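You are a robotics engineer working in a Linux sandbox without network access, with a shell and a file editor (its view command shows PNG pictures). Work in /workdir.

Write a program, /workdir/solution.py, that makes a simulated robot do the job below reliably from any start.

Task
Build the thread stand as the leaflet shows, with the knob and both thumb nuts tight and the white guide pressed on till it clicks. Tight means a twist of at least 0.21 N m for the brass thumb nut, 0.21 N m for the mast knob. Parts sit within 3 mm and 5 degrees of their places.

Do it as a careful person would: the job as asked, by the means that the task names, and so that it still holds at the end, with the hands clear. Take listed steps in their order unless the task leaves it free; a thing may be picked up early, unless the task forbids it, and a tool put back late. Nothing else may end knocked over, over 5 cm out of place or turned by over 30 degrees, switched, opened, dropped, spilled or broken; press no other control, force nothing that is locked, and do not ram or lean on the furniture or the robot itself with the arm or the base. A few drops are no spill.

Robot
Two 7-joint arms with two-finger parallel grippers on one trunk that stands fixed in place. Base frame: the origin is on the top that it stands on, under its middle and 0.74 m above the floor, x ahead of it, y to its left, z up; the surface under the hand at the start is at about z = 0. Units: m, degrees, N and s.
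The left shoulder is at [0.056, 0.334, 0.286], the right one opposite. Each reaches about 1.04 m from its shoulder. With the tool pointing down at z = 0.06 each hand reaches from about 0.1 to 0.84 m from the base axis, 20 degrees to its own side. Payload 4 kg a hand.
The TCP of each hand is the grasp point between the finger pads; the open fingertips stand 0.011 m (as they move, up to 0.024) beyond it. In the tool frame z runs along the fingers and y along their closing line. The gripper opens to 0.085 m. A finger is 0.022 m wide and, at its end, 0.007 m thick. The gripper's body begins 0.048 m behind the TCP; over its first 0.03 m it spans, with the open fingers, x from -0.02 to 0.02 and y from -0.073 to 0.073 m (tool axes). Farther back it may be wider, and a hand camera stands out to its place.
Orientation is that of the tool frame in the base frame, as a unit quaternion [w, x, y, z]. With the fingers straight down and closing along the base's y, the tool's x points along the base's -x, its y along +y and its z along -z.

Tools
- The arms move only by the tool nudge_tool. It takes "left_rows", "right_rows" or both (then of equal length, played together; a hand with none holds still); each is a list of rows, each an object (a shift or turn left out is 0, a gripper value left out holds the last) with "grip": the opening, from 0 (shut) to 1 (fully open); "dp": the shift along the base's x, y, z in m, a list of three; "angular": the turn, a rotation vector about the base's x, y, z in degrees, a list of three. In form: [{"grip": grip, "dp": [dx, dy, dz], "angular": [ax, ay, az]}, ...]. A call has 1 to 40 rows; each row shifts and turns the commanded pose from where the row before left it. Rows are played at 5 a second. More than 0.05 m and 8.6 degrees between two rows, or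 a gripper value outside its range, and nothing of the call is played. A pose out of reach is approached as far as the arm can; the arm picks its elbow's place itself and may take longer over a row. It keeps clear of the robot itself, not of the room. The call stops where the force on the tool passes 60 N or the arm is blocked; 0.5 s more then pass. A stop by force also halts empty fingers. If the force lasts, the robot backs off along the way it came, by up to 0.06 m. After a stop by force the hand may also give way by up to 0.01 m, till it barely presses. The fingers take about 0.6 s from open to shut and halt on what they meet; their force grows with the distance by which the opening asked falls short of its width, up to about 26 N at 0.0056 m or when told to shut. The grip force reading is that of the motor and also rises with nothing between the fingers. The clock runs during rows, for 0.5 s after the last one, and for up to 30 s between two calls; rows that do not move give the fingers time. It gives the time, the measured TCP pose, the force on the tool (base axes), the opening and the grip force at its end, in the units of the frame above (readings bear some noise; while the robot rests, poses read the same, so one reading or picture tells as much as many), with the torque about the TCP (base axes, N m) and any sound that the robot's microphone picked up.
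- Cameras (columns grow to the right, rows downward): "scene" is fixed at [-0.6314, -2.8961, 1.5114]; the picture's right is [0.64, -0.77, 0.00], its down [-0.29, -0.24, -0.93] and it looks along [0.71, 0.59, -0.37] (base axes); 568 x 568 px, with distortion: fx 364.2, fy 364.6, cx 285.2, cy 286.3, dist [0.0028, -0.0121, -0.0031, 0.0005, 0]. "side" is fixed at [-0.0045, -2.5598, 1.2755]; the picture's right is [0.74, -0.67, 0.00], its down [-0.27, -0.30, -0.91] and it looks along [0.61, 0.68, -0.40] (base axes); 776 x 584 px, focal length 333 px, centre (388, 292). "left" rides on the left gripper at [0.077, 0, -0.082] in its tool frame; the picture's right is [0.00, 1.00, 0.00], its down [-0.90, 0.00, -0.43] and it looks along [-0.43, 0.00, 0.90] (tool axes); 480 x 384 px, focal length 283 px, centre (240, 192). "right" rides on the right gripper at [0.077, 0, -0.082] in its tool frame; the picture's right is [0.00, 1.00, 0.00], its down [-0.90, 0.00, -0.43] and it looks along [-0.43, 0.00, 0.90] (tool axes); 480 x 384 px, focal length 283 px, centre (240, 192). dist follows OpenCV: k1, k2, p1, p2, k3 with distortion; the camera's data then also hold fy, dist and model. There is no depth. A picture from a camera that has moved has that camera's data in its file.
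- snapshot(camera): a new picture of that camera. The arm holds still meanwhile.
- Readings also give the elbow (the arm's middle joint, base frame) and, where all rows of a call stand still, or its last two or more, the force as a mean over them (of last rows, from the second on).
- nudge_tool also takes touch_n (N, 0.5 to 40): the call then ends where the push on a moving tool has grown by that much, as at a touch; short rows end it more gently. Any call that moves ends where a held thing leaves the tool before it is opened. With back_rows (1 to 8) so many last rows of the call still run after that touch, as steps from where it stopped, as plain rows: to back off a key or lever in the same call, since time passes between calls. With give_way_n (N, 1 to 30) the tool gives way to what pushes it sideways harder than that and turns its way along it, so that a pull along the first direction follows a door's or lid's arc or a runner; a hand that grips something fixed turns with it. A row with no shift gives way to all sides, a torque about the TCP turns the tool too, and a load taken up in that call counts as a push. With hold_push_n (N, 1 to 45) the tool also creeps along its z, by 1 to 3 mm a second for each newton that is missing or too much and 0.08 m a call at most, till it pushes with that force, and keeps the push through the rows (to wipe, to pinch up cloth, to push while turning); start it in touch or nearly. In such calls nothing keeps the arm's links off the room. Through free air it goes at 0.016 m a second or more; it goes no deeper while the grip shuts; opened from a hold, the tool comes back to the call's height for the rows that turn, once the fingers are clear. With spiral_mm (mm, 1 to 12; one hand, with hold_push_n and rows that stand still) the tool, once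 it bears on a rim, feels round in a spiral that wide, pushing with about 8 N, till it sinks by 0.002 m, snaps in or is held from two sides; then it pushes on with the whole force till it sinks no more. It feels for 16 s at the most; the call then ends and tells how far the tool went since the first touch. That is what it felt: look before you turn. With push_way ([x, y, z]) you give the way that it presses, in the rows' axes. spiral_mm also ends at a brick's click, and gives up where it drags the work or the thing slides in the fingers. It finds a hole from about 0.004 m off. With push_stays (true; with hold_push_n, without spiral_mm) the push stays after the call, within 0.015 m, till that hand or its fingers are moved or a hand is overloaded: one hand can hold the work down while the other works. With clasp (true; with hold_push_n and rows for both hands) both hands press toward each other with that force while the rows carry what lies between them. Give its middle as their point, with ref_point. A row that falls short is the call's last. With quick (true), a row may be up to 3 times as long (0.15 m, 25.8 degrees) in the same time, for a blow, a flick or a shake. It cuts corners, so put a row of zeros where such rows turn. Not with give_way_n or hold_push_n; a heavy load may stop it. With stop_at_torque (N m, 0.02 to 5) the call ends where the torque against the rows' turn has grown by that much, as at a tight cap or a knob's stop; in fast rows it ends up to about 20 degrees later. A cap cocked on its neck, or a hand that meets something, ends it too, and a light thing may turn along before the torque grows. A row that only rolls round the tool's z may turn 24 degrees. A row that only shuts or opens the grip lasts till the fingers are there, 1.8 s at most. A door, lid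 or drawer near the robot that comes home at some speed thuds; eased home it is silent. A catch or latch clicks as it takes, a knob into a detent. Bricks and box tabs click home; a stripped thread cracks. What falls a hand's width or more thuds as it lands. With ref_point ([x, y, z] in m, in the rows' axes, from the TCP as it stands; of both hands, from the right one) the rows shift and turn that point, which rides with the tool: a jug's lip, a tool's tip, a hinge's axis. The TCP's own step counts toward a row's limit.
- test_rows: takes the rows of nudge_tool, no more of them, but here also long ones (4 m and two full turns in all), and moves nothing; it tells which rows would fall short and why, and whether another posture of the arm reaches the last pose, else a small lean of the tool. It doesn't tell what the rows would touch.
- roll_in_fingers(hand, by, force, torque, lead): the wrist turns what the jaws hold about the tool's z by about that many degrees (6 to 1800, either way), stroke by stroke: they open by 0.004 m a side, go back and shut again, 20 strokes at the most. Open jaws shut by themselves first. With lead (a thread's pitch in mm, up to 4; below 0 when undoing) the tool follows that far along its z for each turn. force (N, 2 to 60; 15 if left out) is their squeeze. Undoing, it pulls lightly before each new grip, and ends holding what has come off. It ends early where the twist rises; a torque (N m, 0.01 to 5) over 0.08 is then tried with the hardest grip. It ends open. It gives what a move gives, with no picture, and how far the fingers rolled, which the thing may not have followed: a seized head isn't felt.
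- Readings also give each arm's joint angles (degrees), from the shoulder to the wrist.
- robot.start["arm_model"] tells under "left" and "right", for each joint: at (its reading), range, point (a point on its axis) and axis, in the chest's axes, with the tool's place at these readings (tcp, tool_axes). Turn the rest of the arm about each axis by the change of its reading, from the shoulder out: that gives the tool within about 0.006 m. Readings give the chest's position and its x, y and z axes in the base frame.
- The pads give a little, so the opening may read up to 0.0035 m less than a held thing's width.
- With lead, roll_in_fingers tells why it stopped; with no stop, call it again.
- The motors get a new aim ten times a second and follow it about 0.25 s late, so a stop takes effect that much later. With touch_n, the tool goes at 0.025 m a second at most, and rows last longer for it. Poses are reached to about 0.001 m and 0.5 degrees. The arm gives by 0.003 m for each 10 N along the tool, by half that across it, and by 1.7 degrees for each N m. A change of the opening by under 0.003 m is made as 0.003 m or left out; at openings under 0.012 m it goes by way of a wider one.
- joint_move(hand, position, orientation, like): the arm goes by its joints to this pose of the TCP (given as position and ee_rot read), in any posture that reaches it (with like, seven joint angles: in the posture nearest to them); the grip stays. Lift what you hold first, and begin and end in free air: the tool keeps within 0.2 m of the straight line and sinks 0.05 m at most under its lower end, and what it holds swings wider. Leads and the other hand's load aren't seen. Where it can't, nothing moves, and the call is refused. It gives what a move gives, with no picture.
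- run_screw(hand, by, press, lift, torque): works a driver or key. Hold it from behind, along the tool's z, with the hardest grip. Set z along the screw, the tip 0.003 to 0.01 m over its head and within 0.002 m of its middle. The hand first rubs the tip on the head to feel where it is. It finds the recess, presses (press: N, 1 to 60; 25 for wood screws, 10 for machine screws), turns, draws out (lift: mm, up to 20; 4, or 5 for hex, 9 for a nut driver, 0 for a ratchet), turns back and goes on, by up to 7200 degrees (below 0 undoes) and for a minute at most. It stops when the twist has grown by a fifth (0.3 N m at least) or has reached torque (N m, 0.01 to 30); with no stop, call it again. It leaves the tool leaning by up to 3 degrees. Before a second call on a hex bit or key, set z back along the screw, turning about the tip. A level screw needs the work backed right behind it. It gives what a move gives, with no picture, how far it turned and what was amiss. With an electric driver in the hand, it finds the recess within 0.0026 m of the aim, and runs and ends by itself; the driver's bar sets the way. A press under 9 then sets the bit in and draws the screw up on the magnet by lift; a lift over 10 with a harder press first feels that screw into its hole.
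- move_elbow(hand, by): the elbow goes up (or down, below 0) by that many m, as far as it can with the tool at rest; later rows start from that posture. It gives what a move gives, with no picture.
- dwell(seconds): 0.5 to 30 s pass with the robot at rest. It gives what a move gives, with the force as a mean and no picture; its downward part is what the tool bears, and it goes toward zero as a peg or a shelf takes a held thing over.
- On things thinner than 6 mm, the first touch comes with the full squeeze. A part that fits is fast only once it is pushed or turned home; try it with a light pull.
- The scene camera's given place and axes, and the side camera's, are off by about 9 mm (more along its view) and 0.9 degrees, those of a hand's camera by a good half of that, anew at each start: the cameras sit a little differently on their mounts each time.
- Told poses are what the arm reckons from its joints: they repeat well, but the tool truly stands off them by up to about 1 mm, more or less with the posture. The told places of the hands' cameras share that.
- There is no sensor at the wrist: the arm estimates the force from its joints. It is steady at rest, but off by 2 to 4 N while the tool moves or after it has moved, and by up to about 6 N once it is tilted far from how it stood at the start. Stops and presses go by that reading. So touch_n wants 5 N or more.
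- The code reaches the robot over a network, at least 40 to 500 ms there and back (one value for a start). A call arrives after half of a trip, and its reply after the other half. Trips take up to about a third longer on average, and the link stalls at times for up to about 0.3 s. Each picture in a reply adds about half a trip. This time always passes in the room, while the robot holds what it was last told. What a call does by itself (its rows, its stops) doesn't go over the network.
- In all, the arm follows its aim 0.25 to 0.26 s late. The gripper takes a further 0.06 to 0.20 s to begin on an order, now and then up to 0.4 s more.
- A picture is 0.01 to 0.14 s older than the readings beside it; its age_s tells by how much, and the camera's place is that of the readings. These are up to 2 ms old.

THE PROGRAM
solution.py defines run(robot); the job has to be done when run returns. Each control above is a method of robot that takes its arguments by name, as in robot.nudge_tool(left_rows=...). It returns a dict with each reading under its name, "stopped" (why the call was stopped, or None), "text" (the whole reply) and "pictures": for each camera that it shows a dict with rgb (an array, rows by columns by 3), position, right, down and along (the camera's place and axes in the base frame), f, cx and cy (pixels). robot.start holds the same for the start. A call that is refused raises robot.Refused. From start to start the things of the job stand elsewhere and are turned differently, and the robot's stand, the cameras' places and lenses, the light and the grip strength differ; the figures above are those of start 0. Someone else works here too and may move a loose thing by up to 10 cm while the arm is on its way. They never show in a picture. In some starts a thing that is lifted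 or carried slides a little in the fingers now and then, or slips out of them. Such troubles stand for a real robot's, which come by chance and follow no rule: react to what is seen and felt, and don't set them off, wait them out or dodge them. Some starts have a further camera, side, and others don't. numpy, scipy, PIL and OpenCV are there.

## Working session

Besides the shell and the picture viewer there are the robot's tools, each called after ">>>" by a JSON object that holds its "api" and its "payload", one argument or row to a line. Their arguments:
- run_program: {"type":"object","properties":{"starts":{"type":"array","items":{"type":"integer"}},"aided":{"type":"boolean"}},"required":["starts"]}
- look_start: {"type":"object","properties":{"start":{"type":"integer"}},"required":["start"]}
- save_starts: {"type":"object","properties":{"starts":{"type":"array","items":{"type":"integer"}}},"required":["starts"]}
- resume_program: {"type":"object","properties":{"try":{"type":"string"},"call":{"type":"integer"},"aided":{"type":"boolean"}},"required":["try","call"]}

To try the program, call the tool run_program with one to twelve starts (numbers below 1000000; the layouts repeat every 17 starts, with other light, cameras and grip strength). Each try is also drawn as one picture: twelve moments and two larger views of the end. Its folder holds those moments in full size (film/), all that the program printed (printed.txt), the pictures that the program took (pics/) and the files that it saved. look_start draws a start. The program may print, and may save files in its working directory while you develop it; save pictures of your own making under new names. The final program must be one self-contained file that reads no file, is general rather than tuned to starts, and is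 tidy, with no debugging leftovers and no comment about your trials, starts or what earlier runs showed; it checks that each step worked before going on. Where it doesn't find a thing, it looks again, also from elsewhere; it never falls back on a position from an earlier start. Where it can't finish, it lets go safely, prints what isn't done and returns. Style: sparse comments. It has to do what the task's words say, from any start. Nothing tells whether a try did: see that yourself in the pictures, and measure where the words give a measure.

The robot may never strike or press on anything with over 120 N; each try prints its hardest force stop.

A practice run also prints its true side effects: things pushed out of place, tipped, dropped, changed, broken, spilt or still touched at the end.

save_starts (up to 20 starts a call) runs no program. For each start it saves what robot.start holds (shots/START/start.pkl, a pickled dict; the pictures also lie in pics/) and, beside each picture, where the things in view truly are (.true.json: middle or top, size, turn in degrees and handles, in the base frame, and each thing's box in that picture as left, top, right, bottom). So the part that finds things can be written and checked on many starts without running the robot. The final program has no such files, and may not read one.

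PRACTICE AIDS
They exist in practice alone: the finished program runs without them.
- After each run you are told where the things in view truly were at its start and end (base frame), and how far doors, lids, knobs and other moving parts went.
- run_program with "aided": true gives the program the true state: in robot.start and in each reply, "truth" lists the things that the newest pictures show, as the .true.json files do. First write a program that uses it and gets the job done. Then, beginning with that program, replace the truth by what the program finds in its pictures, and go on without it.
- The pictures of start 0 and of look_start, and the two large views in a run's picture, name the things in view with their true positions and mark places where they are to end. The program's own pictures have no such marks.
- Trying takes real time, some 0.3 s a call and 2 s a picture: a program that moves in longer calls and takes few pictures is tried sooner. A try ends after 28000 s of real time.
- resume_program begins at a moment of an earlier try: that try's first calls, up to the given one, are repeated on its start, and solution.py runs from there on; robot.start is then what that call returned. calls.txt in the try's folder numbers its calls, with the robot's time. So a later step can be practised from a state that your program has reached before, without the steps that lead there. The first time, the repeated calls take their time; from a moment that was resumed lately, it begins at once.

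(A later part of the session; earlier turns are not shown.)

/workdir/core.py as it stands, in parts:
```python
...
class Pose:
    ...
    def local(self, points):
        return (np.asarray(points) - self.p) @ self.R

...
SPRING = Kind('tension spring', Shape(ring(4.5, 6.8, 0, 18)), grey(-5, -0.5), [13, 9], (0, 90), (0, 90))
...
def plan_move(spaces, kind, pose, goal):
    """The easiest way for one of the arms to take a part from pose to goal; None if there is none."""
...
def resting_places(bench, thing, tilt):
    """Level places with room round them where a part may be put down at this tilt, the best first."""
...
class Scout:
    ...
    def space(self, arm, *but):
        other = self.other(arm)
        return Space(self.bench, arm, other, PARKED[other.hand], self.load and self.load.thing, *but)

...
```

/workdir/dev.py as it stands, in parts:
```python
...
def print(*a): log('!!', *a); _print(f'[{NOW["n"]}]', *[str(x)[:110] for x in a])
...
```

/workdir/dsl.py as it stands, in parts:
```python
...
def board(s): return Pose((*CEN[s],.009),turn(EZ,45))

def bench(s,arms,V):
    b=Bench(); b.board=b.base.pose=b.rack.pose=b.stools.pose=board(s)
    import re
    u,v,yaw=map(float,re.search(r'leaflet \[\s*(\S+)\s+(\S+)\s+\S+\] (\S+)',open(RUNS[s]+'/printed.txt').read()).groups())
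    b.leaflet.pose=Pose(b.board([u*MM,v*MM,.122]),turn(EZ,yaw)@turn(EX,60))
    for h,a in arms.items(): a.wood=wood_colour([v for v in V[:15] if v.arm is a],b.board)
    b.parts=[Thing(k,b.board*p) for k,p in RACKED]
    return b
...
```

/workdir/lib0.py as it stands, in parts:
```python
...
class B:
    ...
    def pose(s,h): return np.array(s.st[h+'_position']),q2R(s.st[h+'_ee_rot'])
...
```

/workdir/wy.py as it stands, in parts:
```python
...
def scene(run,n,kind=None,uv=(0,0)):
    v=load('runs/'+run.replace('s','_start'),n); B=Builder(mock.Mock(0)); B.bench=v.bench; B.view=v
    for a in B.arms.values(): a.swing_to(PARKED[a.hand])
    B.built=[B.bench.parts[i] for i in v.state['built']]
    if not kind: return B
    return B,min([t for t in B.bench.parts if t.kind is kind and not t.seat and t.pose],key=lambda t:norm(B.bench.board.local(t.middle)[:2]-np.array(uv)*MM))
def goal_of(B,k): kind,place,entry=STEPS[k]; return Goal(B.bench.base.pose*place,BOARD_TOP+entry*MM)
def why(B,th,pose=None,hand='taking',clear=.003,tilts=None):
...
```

```bash
cd /workdir; export OMP_NUM_THREADS=1; cat > tt.py <<'E'
from wy import *
B,th=scene('018s12',49,SPRING); print(np.round(B.bench.board.R.T@th.pose.z,2)); sp=[B.space(a,th) for a in B.arms.values()]; goal=goal_of(B,6)
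for rest in resting_places(B.bench,th,90)[:4]:
    f=plan_move(sp,SPRING,th.pose,rest); o=plan_move(sp,SPRING,rest.pose,goal)
    print(np.round(B.bench.board.local(rest.pose.p)*1e3),np.round(B.bench.board.R.T@rest.pose.z,2),f and f.cost,o and o.cost)
why(B,th,rest.pose,tilts=(-60,-45,45,60))
E
python3 tt.py; grep -n "STEP\|!!" runs/018_start1/log.txt | uniq -f 1 | cut -c1-90 | sed -n '10,40p' | tr '\n' ';'; n=$(grep -n "STEP 12" runs/018_start1/log.txt | cut -d: -f1); sed -n "$n,$((n+75))p" runs/018_start1/log.txt | sed 's/F\[[^]]*\]//' | cut -c1-125 | grep -v "view.*look_at"
```

```text
[ 0.46 -0.89 -0.02]
[-134. -126.    6.] [-0.71  0.71  0.  ] 80.30977431019312 None
[  26. -206.   -3.] [-0.71  0.71  0.  ] 82.26951025396264 None
[-160. -109.    6.] [0. 1. 0.] 93.72055796700361 None
[  29. -200.   -3.] [-1.  0.  0.] 81.66067050726484 None
 t -60 22 best 4.1 {'floor': 304, 'rOK': 2, 'lOK': 2} {'rOK': 2, 'lOK': 2}
 t -45 22 best 0.3 {'floor': 260, 'robot': 2, 'ide arm7': 2} {}
 t 45 22 best 4.0 {'floor': 302, 'rOK': 2, 'robot': 2} {'rOK': 2}
 t 60 22 best 4.1 {'floor': 326, 'rOK': 2, 'lOK': 2} {'rOK': 2, 'lOK': 2}
331:STEP 9 cork pad after call 243 t631.5 cpu 58;354:STEP 10 cork pad after call 258 t674.8 cpu 65;375:STEP 11 cone holder after call 271 t704.3 cpu 67;391:!! the cone holder slipped out;414:!! the right hand fell short: None;655:!! the cone holder is not to be found;729:!! the grip on the cone holder is amiss;749:!! the right hand fell short: None;767:!! no free way for the left hand;818:!! the grip on the cone holder is amiss;836:!! the right hand fell short: None;842:!! no free way for the left hand;846:!! the right hand fell short: None;916:!! the grip on the cone holder is amiss;967:!! the cone holder does not go on;998:STEP 12 cone holder after call 712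 t1661.9 cpu 207;1020:STEP 13 purple yarn cone after call 726 t1702.1 cpu 209;1042:STEP 14 orange yarn cone after call 740 t1731.9 cpu 211;1064:STEP 15 green mast after call 754 t1766.6 cpu 213;1086:STEP 16 silver mast after call 768 t1793.0 cpu 214;1108:STEP 17 guide arm after call 782 t1822.9 cpu 214;1119:!! the guide arm did not come up;1145:STEP 18 mast knob after call 806 t1865.0 cpu 217;1209:!! The thread stand is built.;STEP 12 cone holder after call 712 t1661.9 cpu 207
   #713 t1666.1 r13 [-433.4, -131.4, 137.5]  w85.3 J3,7 49,164 e0.70  
 check: True cone holder [-443.9, -110.3, 20.2] t0 s0.62 
 plan: left cost 22 tilt 0 tool [0.0, 0.0, 44.6] w 32.2 to [66.0, 32.0, 23.8] 
   #715 t1673.4 r26 [-477.0, -296.7, 291.3]  w85.3 J3,7 94,27 e0.68  
   #716 t1679.8 l28 [-444.6, -110.9, 91.5]  w46.5 J3,7 -8,-74 e0.53  
   view 187 #717 take
 pinpoint: [0.6, 0.4, -1.7] 0.4deg like 0.69 
   #718 t1683.4 l12 [-443.1, -111.0, 35.3]  w46.5 J3,7 -7,-74 e0.51 {'touch_n': 9} 
   #719 t1685.2 l1 [-443.1, -111.0, 35.5]  w32.0 J3,7 -7,-74 e0.51  
   #720 t1686.7 l4 [-443.1, -111.0, 65.9]  w32.0 J3,7 -7,-74 e0.52  
   #721 t1692.0 l18 [66.2, 31.4, 146.2]  w32.0 J3,7 -8,-20 e0.64  
   view 188 #722 hover
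 fit_held: [0.3, -0.2, -0.4] [-0.1, -0.2, 0.0] e0.63  
 true_place: [-0.6, 0.9, 0.0] 
   #723 t1698.3 l26 [65.8, 32.4, 68.7]  w32.0 J3,7 -6,-21 e0.61 {'touch_n': 7} 
 lower: left 0.9 of 64.7, off [0.5, -0.4] 
   #724 t1699.8 l1 [65.6, 32.4, 68.5]  w40.8 J3,7 -6,-21 e0.61  
   #725 t1702.1 l4 [64.7, 33.1, 120.2]  w40.8 J3,7 -7,-21 e0.63  
   view 189 #726 let_go
 seat_in: 0.74 1.3 
STEP 13 purple yarn cone after call 726 t1702.1 cpu 209
   #727 t1705.9 l11 [285.4, 356.6, 330.6]  w40.8 J3,7 6,4 e0.68  
   #728 t1710.4 r19 [-229.7, 25.0, 204.8]  w85.3 J3,7 48,76 e0.67  
 check: True purple yarn cone [-223.5, 39.1, 57.8] t1 s0.83 
 plan: right cost 3 tilt 0 tool [0.0, 0.0, 77.7] w 48.0 to [-66.0, 32.0, 23.8] 
   #730 t1712.8 r2 [-222.3, 39.0, 155.8]  w62.5 J3,7 49,65 e0.65  
   view 191 #731 take
 pinpoint: [0.1, 0.2, 0.2] 0.2deg like 0.79 
   #732 t1717.0 r12 [-222.8, 38.7, 79.9]  w62.5 J3,7 43,71 e0.62 {'touch_n': 9} 
   #733 t1718.8 r1 [-222.9, 39.0, 80.3]  w46.5 J3,7 43,72 e0.62  
   #734 t1720.3 r4 [-223.0, 38.3, 111.2]  w46.5 J3,7 46,69 e0.63  
   #735 t1722.5 r6 [-65.8, 31.9, 181.9]  w46.5 J3,7 39,90 e0.58  
   view 192 #736 hover
 fit_held: [1.0, -0.0, -0.5] [-0.1, 0.1, 0.0] e0.65  
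 true_place: [0.4, -0.5, 0.0] 
   #737 t1728.9 r26 [-65.8, 31.0, 104.1]  w46.5 J3,7 37,92 e0.56 {'touch_n': 7} 
 lower: left 2.0 of 64.7, off [0.0, 0.4] 
   #738 t1730.0 r1 [-65.5, 29.9, 102.3]  w56.8 J3,7 36,92 e0.56  
   #739 t1731.9 r6 [-65.7, 30.5, 179.0]  w56.8 J3,7 38,89 e0.58  
   view 193 #740 let_go
 seat_in: 0.76 0.7 
STEP 14 orange yarn cone after call 740 t1731.9 cpu 211
   #741 t1737.6 r20 [-477.2, -296.9, 291.9]  w56.8 J3,7 95,29 e0.68  
   #742 t1740.7 l8 [376.1, 86.8, 188.4]  w84.8 J3,7 6,-21 e0.59  
 check: True orange yarn cone [428.1, 73.1, 50.0] t0 s0.76 
 plan: left cost 19 tilt -15 tool [3.0, 0.0, 77.3] w 48.0 to [66.0, 32.0, 23.8] 
   #744 t1745.4 l13 [435.0, 96.0, 145.5]  w62.0 J3,7 13,-96 e0.46  
   view 195 #745 take
 pinpoint: [0.5, 0.2, -2.4] 0.3deg like 0.77 
   #746 t1750.4 l12 [430.5, 74.9, 67.9]  w62.0 J3,7 12,-94 e0.44 {'touch_n': 9} 
   #747 t1752.5 l1 [430.4, 75.0, 68.9]  w48.0 J3,7 12,-94 e0.44  
   #748 t1754.0 l4 [430.1, 75.3, 98.9]  w48.0 J3,7 12,-95 e0.45  
   #749 t1757.2 l12 [68.8, 31.7, 180.8]  w48.0 J3,7 -1,-53 e0.63  
   view 196 #750 hover
 fit_held: [0.6, -0.3, -1.0] [-0.1, 0.8, 0.1] e0.69  
 true_place: [-1.4, 0.7, 0.0] 
   #751 t1763.6 l26 [67.1, 31.9, 102.0]  w48.0 J3,7 -1,-50 e0.60 {'touch_n': 7} 
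 lower: left 1.1 of 64.7, off [0.9, -0.6] 
   #752 t1764.7 l1 [67.1, 32.1, 100.4]  w57.3 J3,7 -1,-50 e0.60  
   #753 t1766.6 l6 [88.6, 34.1, 174.9]  w57.3 J3,7 -2,-51 e0.62  
   view 197 #754 let_go
 seat_in: 0.72 1.7 
STEP 15 green mast after call 754 t1766.6 cpu 213
   #755 t1771.2 l11 [286.1, 353.2, 330.3]  w57.3 J3,7 3,3 e0.68  
   #756 t1774.4 r12 [-357.9, -113.5, 220.9]  w84.8 J3,7 82,54 e0.70  
 check: True green mast [-344.9, -110.0, 66.0] t0 s0.00 
 plan: right cost 5 tilt 0 tool [0.0, 0.0, 124.4] w 18.0 to [-0.0, 32.0, 17.8] 
   #758 t1776.6 r2 [-344.6, -110.8, 175.8]  w32.0 J3,7 75,51 e0.68  
   view 199 #759 take
 pinpoint: [0.3, -0.3, -0.2] 0.5deg like 0.66 
   #760 t1780.1 r12 [-345.3, -111.1, 125.3]  w32.0 J3,7 66,60 e0.66 {'touch_n': 9} 
```

```bash
cd /workdir && ls && wc -l src/*.py
```

```text
build.sh
cal0.pkl
colours.pkl
core.py
crop.py
dev.py
dev_log.py
ds.py
dsl.py
e1.py
e2.py
e3.py
e4.py
e5.py
ed.py
exp1.py
exp2.py
exp3.py
exp4.py
exp5.py
exp6.py
exp7.py
exp8.py
exph.py
found1.pkl
found10.pkl
found11.pkl
found12.pkl
found13.pkl
found15.pkl
found16.pkl
found2.pkl
found3.pkl
found5.pkl
found6.pkl
found8.pkl
found9.pkl
kin.py
lay.py
lib0.py
m0.png
m1.png
m2.png
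m3.png
mk.py
mock.py
mont.py
mv.py
o1.txt
o2.txt
ov.py
pics
prof
runs
rv.py
sc.py
shots
show.py
solution.py
src
src_c5
start0
t1.py
t10.py
t11.py
t12.py
t13.py
t14.py
t15.py
t16.py
t17.py
t18.py
t19.py
t2.py
t20.py
t21.py
t22.py
t23.py
t24.py
t25.py
t26.py
t27.py
t28.py
t29.py
t3.py
t30.py
t31.py
t4.py
t5.py
t6.py
t7.py
t8.py
t9.py
tiles1.pkl
tiles10.pkl
tt.py
tt2.py
v.png
vis0.py
wy.py
  109 src/a_head.py
  152 src/b_shapes.py
  104 src/c_parts.py
  203 src/d_view.py
  142 src/e_arm.py
  187 src/f_bench.py
  129 src/g_space.py
  148 src/h_plan.py
  104 src/i_scout.py
  110 src/j_keep.py
  136 src/k_handle.py
  231 src/l_build.py
 1755 total
```

```bash
cd /workdir && cat src/a_head.py src/c_parts.py src/e_arm.py
```

```text
"""Builds the thread stand: finds each part with the hand cameras, fits it, and checks it."""
import contextlib
import copy
import functools
import itertools

import cv2
import numpy as np
from scipy.spatial import ConvexHull
from scipy.spatial.transform import Rotation

MM = 1e-3
EX, EY, EZ = np.eye(3)
DOWN = np.diag([1.0, -1, -1])


class Trouble(Exception):
    """A step went wrong; it may be tried again."""


@contextlib.contextmanager
def reported():
    try:
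        yield
    except Trouble as trouble:
        print(trouble)


# ---------------------------------------------------------------- geometry

def norm(v):
    return np.sqrt((np.asarray(v) ** 2).sum(-1))


def unit(v):
    return np.asarray(v) / (norm(v)[..., None] + 1e-12)


def turn(axis, degrees):
    return cv2.Rodrigues(unit(axis) * np.radians(degrees))[0]


def rotation_vector(R):
    return Rotation.from_matrix(R).as_rotvec(degrees=True)


def bearing(v):
    return np.degrees(np.arctan2(v[1], v[0]))


def angle(a, b):
    return np.degrees(np.arccos(np.clip(unit(a) @ unit(b), -1, 1)))


def wrap(degrees, period=360):
    return (degrees + period / 2) % period - period / 2


def swing(a, b):
    """The least rotation that takes direction a to direction b."""
    axis = np.cross(a, b)
    if norm(axis) < 1e-9:
        axis = np.cross(a, EX if abs(a[0]) < 0.9 else EY)
    return turn(axis, angle(a, b))


def grid(*ticks):
    return np.stack(np.meshgrid(*ticks, indexing='ij'), -1).reshape(-1, len(ticks))


class Pose:
    def __init__(self, p=(0, 0, 0), R=np.eye(3)):
        self.p, self.R = np.array(p, float), np.array(R, float)

    def __mul__(self, other):
        return Pose(self.p + self.R @ other.p, self.R @ other.R)

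    def __call__(self, points):
        return np.asarray(points) @ self.R.T + self.p

    @property
    def z(self):
        return self.R[:, 2]

    def inv(self):
        return Pose(-self.R.T @ self.p, self.R.T)

    def local(self, points):
        return (np.asarray(points) - self.p) @ self.R

    def shifted(self, d):
        return Pose(self.p + d, self.R)

    def up(self, dz):
        return self.shifted(dz * EZ)

    def turned(self, R, about):
        return Pose(about + R @ (self.p - about), R @ self.R)

    def degrees_to(self, other):
        return np.degrees(np.arccos(np.clip(((self.R * other.R).sum() - 1) / 2, -1, 1)))

    def toward(self, other, share):
        w = rotation_vector(other.R @ self.R.T)
        return Pose(self.p + share * (other.p - self.p), turn(w, share * norm(w)) @ self.R)


def at(x, y, z, yaw=0):
    return Pose(np.array([x, y, z]) * MM, turn(EZ, yaw))


# ---------------------------------------------------------------- the kit

class Kind:
    """A kind of part; the pads may close on it at the heights in holds.

    tint bounds log(red / green), log(blue / green) and log(green), all against the board's wood.
    rests are the tilts at which it lies still, asides those at which it may be put down (from a small
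    one it rocks upright). turns is its symmetry (0: round)."""

    def __init__(self, name, shape, tint=None, holds=(), rests=(0,), asides=(0,), turns=0, screwed=False):
        self.name, self.shape, self.turns, self.rests, self.screwed = name, shape, turns, rests, screwed
        self.tint, self.holds, self.width = np.array(tint), np.array(holds) * MM, np.ptp(shape.skin[:, 1])
        self.asides, self.leans = asides, () if turns else (14, 35) if shape.radius < 0.02 else (14,)
        self.like_mat = tint is GREEN

    def attitudes(self, tilt):
        step = 5 if self.turns else 45 if tilt in self.leans else 15
        span = 360 if tilt % 180 else 360 / self.turns if self.turns else step
        return [turn(EZ, yaw) @ turn(EY, tilt) for yaw in np.arange(0, span, step)]


class Thing:
    """Something on the bench. It has a seat once it is built in; while it is lost it has no pose, only haunts."""

    def __init__(self, kind, pose=None, leaning=False, racked=False):
        self.kind, self.shape, self.pose, self.leaning, self.racked = kind, kind.shape, pose, leaning, racked
        self.views, self.score, self.seat, self.haunts = [], 0, None, []

    def become(self, other):
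        vars(self).update(vars(other))

    def leave(self):
        self.haunts = self.haunts[-1:] + [Thing(self.kind, self.pose, self.leaning, self.racked)]
        self.racked = False

    def lose(self):
        self.leave()
        self.pose = None

    @property
    def middle(self):
        return self.pose(self.shape.middle)


def grey(darkest, brightest):
    return (-0.25, -0.04), (0.12, 0.42), (darkest, brightest)


ANY = (-5, 5)
GREEN = (-0.7, -0.15), (-0.02, 0.32), ANY
CONE = Shape(Turned([(19, 0), (29, 0), (29, 5.5), (28.6, 5.6), (20.2, 99), (11, 100.5), (11, 112), (7.5, 112), (7.5, 90)]))
GUIDE = Kind('china guide', Shape(Turned([(3.8, 0), (9, 0), (9, 11.6), (6.4, 15.2), (6.4, 16.2), (9, 19.5), (9, 23.9),
                                          (0, 23.9), (0, 12), (3, 12)])), grey(-0.3, 5), [11], (0, 90, 180), (0, 90))
DISC = Kind('tension disc', Shape(Turned([(4, 0), (15, 0.9), (15, 3.5), (4, 4.4)])), grey(-1, 5), [2.5])
SPRING = Kind('tension spring', Shape(ring(4.5, 6.8, 0, 18)), grey(-5, -0.5), [13, 9], (0, 90), (0, 90))
NUT = Kind('brass thumb nut', Shape(Turned([(2.7, 0), (7, 0), (7, 4), (13.6, 4), (13.6, 14), (2.7, 14)])),
           ((-0.22, 0.25), (-1.1, -0.19), ANY), [10], (0, 90, 180), (0, 22, 90), screwed=True)
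PAD = Kind('cork pad', Shape(ring(4.4, 29, 0, 9.6)), ((0.055, 0.17), (-0.26, -0.07), ANY), [6], asides=(0, 20))
HOLDER = Kind('cone holder', Shape(Turned([(4.2, 0), (18.3, 0), (14.3, 40), (10.4, 41), (10.4, 54), (4.2, 54)])),
              ((-0.25, 0.05), (0.03, 0.45), (-5, -0.7)), [49, 28], (0, 96, 180), (0, 96))
PURPLE = Kind('purple yarn cone', CONE, ((0, 0.45), (0.65, 1.3), ANY), [66, 80], (0, 95), (0, 95))
ORANGE = Kind('orange yarn cone', CONE, ((0.35, 0.85), (-1.4, -0.5), ANY), [66, 80], (0, 95), (0, 95))
GREEN_MAST = Kind('green mast', Shape(Block(5, 5, 0, 20), Block(9, 9, 20, 130, hole=(5.6, 20))),
                  GREEN, [110], [90], [90], turns=4)
SILVER_MAST = Kind('silver mast', Shape(Block(5, 5, 0, 20), Block(9, 9, 20, 120), Block(5, 5, 120, 128), rod(2.5, 128, 138)),
                   ((-0.25, 0.06), (-0.03, 0.42), (-0.9, 5)), [104], [90], [90], turns=4)
GUIDE_ARM = Kind('guide arm', Shape(Block(57, 11, 0, 10, hole=(5.7, 11)), *[ring(4.5, 11, 1, 9, (x, 0, 0)) for x in (-66, 66)]),
                 GREEN, [6], turns=2)
KNOB = Kind('mast knob', Shape(Turned([(2.5, 0), (7.7, 0), (7.7, 11), (13.7, 11), (13.7, 22.5), (12.2, 24), (0, 24),
                                       (0, 10), (2.5, 10)])),
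            ((0.4, 1.6), (0.15, 0.6), ANY), [19], (0, 62, 90, 180), (0, 12, 62), screwed=True)

LEAD = 1.0 * MM
BOARD_TOP = 9 * MM
PLATE = Block(105, 75, -9, 13, soft=2)
POSTS = [solid for x in (-66, 66) for solid in
         (rod(9, 13, 23.8, (x, -52, 0)), rod(3, 23.8, 59, (x, -52, 0)), rod(4, 13, 89, (x, 32, 0)))]
POSTS += [rod(7, 13, 24, (0, -52, 0)), rod(3, 24, 35, (0, -52, 0)), Block(13, 13, 13, 37, (5.5, 20), (0, 32))]
BASE = Kind('base', Shape(PLATE, *POSTS, spacing=4))
BARE_PLATE = Shape(PLATE, spacing=20)
LEAFLET = Kind('leaflet', Shape(*[Block(214, half, z0, z1, at=(0, y)) for y, half, z0, z1 in
                                  ((0, 155, -8, 1), (-10, 125, -40, -8), (-22, 90, -85, -40), (-37, 55, -140, -85))], spacing=10))
RACK = Kind('rack', Shape(*[Block(14, 14, 0, 21, at=(x, -110)) for x in (-345, 345)],
                          *[Block(4, 22, 0, 8, at=(x, -122)) for x in (-35, 35)],
                          *[rod(3, 0, 16, (s * x, -32, 0)) for s in (-1, 1) for x in (155, 217, 275)]))
STOOLS = Kind('stools', Shape(*[Block(90, 100, -9, 110, at=(x, 415)) for x in (-650, 375)], spacing=10))

# Where the board holds the parts that come racked, from the middle of the base.
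RACKED = [(DISC, at(s * x, -32, 10)) for s in (-1, 1) for x in (155, 217)]
RACKED += [(SPRING, at(x, -32, 10)) for x in (-275, 275)]
RACKED += [(GREEN_MAST, at(-345, -110, 1)), (SILVER_MAST, at(345, -110, 1)), (GUIDE_ARM, at(0, -122, 8))]
LOOSE = [PURPLE, ORANGE, KNOB, HOLDER, HOLDER, NUT, NUT, PAD, PAD, GUIDE]

# The leaflet's steps: the part, its place on the base, and the height (mm) of the post or socket that it goes on.
SIDES = (-66, 66)
STEPS = [(GUIDE, at(0, -52, 24), 35)]
STEPS += [(DISC, at(x, -52, z), 59) for x in SIDES for z in (24, 28.4)]
STEPS += [(kind, at(x, -52, z), 59) for kind, z in ((SPRING, 32.8), (NUT, 50.8)) for x in SIDES]
STEPS += [(kind, at(x, 32, z), 89) for kind, z in ((PAD, 13.6), (HOLDER, 23.8)) for x in SIDES]
STEPS += [(PURPLE, at(-66, 32, 23.8), 89), (ORANGE, at(66, 32, 23.8), 89)]
STEPS += [(GREEN_MAST, at(0, 32, 17.8), 37.5), (SILVER_MAST, at(0, 32, 127.8), 147.8)]
STEPS += [(GUIDE_ARM, at(0, 32, 248), 266), (KNOB, at(0, 32, 258), 265)]


# ---------------------------------------------------------------- the arms

UPPER_ARM, FOREARM, HAND = 0.4208, 0.3143, 0.3095
LIMITS = np.array([(-160, 160), (-50, 118), (14, 143), (-165, 165), (8, 114), (-166, 166)])
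FULL_OPENING = 0.085
STROKE = 130  # degrees of roll either way in screwing
GIVE = 0.3 * MM  # per newton along the tool
LENS = Pose((0.077, 0, -0.082), turn(EY, -25.5) @ turn(EZ, 90))
HAND_BODY = [(-22, 22, -38, 38, -80, -48), (-41, 41, -41, 41, -110, -80, 36), (-46, 46, -46, 46, -350, -110, 44),
             (55, 100, -16, 16, -112, -74), (30, 80, -47, 47, -168, -112, 15), (-60, -30, -18, 18, -122, -84)]


def fingertip(width):
    """How far the fingertips stand beyond the TCP."""
    return np.sqrt(0.0575 ** 2 - (width / 2 - 0.0055) ** 2) - 0.033


def fingers(width, opening):
    """Boxes (mm) round the fingers as they go between width and opening."""
    tip, back, a, b = fingertip(width) / MM, fingertip(opening) / MM, width / 2 / MM, opening / 2 / MM
    one = [(-11, 11, a, b + 7.5, back - 38, tip), (-9, 9, a, b + 14, back - 38, tip - 9),
           (-15, 15, a, b + 34, back - 54, tip - 36), (-20, 20, a / 2, b / 3 + 60, -80, tip - 54)]
    return one + [(x0, x1, -y1, -y0, z0, z1) for x0, x1, y0, y1, z0, z1 in one]


def rolls(pose, degrees, step=23.5):
    count = int(abs(degrees) / step) + 1
    return [pose * at(0, 0, 0, degrees * (k + 1) / count) for k in range(count)]


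class Arm:
    def __init__(self, robot, hand):
        self.robot, self.hand = robot, hand
        points = np.array(robot.start['arm_model'][hand]['point']) + robot.start['chest position']
        self.shoulder = np.r_[points[0, :2], points[1, 2]]
        self.side = 1 if hand == 'left' else -1
        self.mount = Pose()
        self.wood = np.zeros(3)
        self.heard = ''
        self.read(robot.start)
        self.aim = self.pose

    def read(self, reply):
        w, x, y, z = reply[self.hand + '_ee_rot']
        self.pose = Pose(reply[self.hand + '_position'], Rotation.from_quat([x, y, z, w]).as_matrix())
        self.width = reply[self.hand + '_gripper_width']
        self.force = np.array(reply[self.hand + '_force'])
        self.joints = np.array(reply[self.hand + '_joint angles'])
        self.heard += str(reply.get('heard') or '')
        self.reply = reply
        return reply

    def posture(self, pose):
        """The elbow-up angles that come nearest to pose: swing, lean, elbow and the wrist's three."""
        wrist = pose.p - HAND * pose.z - self.shoulder
        d = np.clip(norm(wrist), 0.15, UPPER_ARM + FOREARM - 1e-4)
        elbow = np.degrees(np.arccos((d * d - UPPER_ARM ** 2 - FOREARM ** 2) / (2 * UPPER_ARM * FOREARM)))
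        rise = np.degrees(np.arccos((UPPER_ARM ** 2 + d * d - FOREARM ** 2) / (2 * UPPER_ARM * d)))
        lean = angle(wrist, EZ) - rise
        M = (turn(EZ, bearing(wrist)) @ turn(EY, lean + elbow)).T @ pose.R
        return np.array([bearing(wrist), lean, elbow, bearing(M[:, 2]), angle(M[:, 2], EZ),
                         bearing([M[2, 0], -M[2, 1]])])

    def reaches(self, pose):
        q = self.posture(pose)
        return bool(((q > LIMITS[:, 0]) & (q < LIMITS[:, 1])).all())

    def frames(self, q):
        """The tool's pose, the elbow and the wrist in posture q."""
        upper = turn(EZ, q[0]) @ turn(EY, q[1])
        lower = upper @ turn(EY, q[2])
        R = lower @ turn(EZ, q[3]) @ turn(EY, q[4]) @ turn(EZ, q[5] + 180)
        elbow = self.shoulder + UPPER_ARM * upper[:, 2]
        wrist = elbow + FOREARM * lower[:, 2]
        return Pose(wrist + HAND * R[:, 2], R), elbow, wrist

    def present_posture(self):
        q = self.posture(self.aim)
        q[5] += 360 * round((self.side * self.joints[6] - q[5]) / 360)
        return q

    @property
    def roll(self):
        return self.present_posture()[5]

    def play(self, poses, opening=None, then=None, **options):
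        """Leads the commanded pose through poses, one row each; tells why it stopped, if it did.

        The fingers go to opening in the first row, and to then in the last."""
        rows = [{'dp': (b.p - a.p).tolist(), 'angular': rotation_vector(b.R @ a.R.T).tolist()}
                for a, b in zip([self.aim, *poses], poses)]
        for row, width in ((rows[0], opening), (rows[-1], then)):
            if width is not None:
                row['grip'] = float(min(1, width / FULL_OPENING))
        for first in range(0, len(rows), 40):
            try:
                stopped = self.read(self.robot.nudge_tool(**{self.hand + '_rows': rows[first:first + 40]}, **options))['stopped']
            except self.robot.Refused as refusal:
                self.aim = poses[first - 1] if first else self.aim
                raise Trouble(f'a move was refused: {refusal}')
            if stopped:
                self.aim = self.pose
                if 'touch_n' in options and len(poses) > 1:
                    way = unit(poses[-1].p - poses[-2].p)
                    self.aim = poses[-1].shifted(way * (way @ (self.pose.p - poses[-1].p)))
                return stopped
        self.aim = self.pose.up(-GIVE * self.force[2]) if 'hold_push_n' in options else poses[-1]

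    def line(self, goal, step=0.04, degrees=8, **options):
        count = int(max(norm(goal.p - self.aim.p) / step, self.aim.degrees_to(goal) / degrees)) + 1
        return self.play([self.aim.toward(goal, (k + 1) / count) for k in range(count)], **options)

    def grip(self, opening):
        self.play([self.aim], opening)

    def push(self, newtons, rows=6, **options):
        self.play([self.aim] * rows, hold_push_n=newtons, push_way=[0, 0, -1], **options)

    def reckon(self):
        """In free air the commanded pose is near the measured one; tells by how much it was thought to differ."""
        off = norm(self.pose.p - self.aim.p) + self.pose.degrees_to(self.aim) * 2 * MM
        self.aim = self.aim.toward(self.pose, 0.3 if off < 2.5 * MM else 1)
        return off

    def swing_to(self, goal):
        """Goes to goal by the joints, into the elbow-up posture."""
        q = self.posture(goal)
        like = [-self.side * q[0], q[1], 0, q[2], self.side * q[3], q[4], self.side * q[5]]
        x, y, z, w = Rotation.from_matrix(goal.R).as_quat().tolist()
        try:
            self.read(self.robot.joint_move(hand=self.hand, position=goal.p.tolist(), orientation=[w, x, y, z],
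                                            like=[float(a) for a in like]))
        except self.robot.Refused:
            return False
        self.aim = self.pose if self.reply['stopped'] else goal
        return not self.reply['stopped']

    def look(self):
        self.shot = self.robot.snapshot(camera=self.hand)
        return View(self.shot['pictures'][self.hand], self)
```

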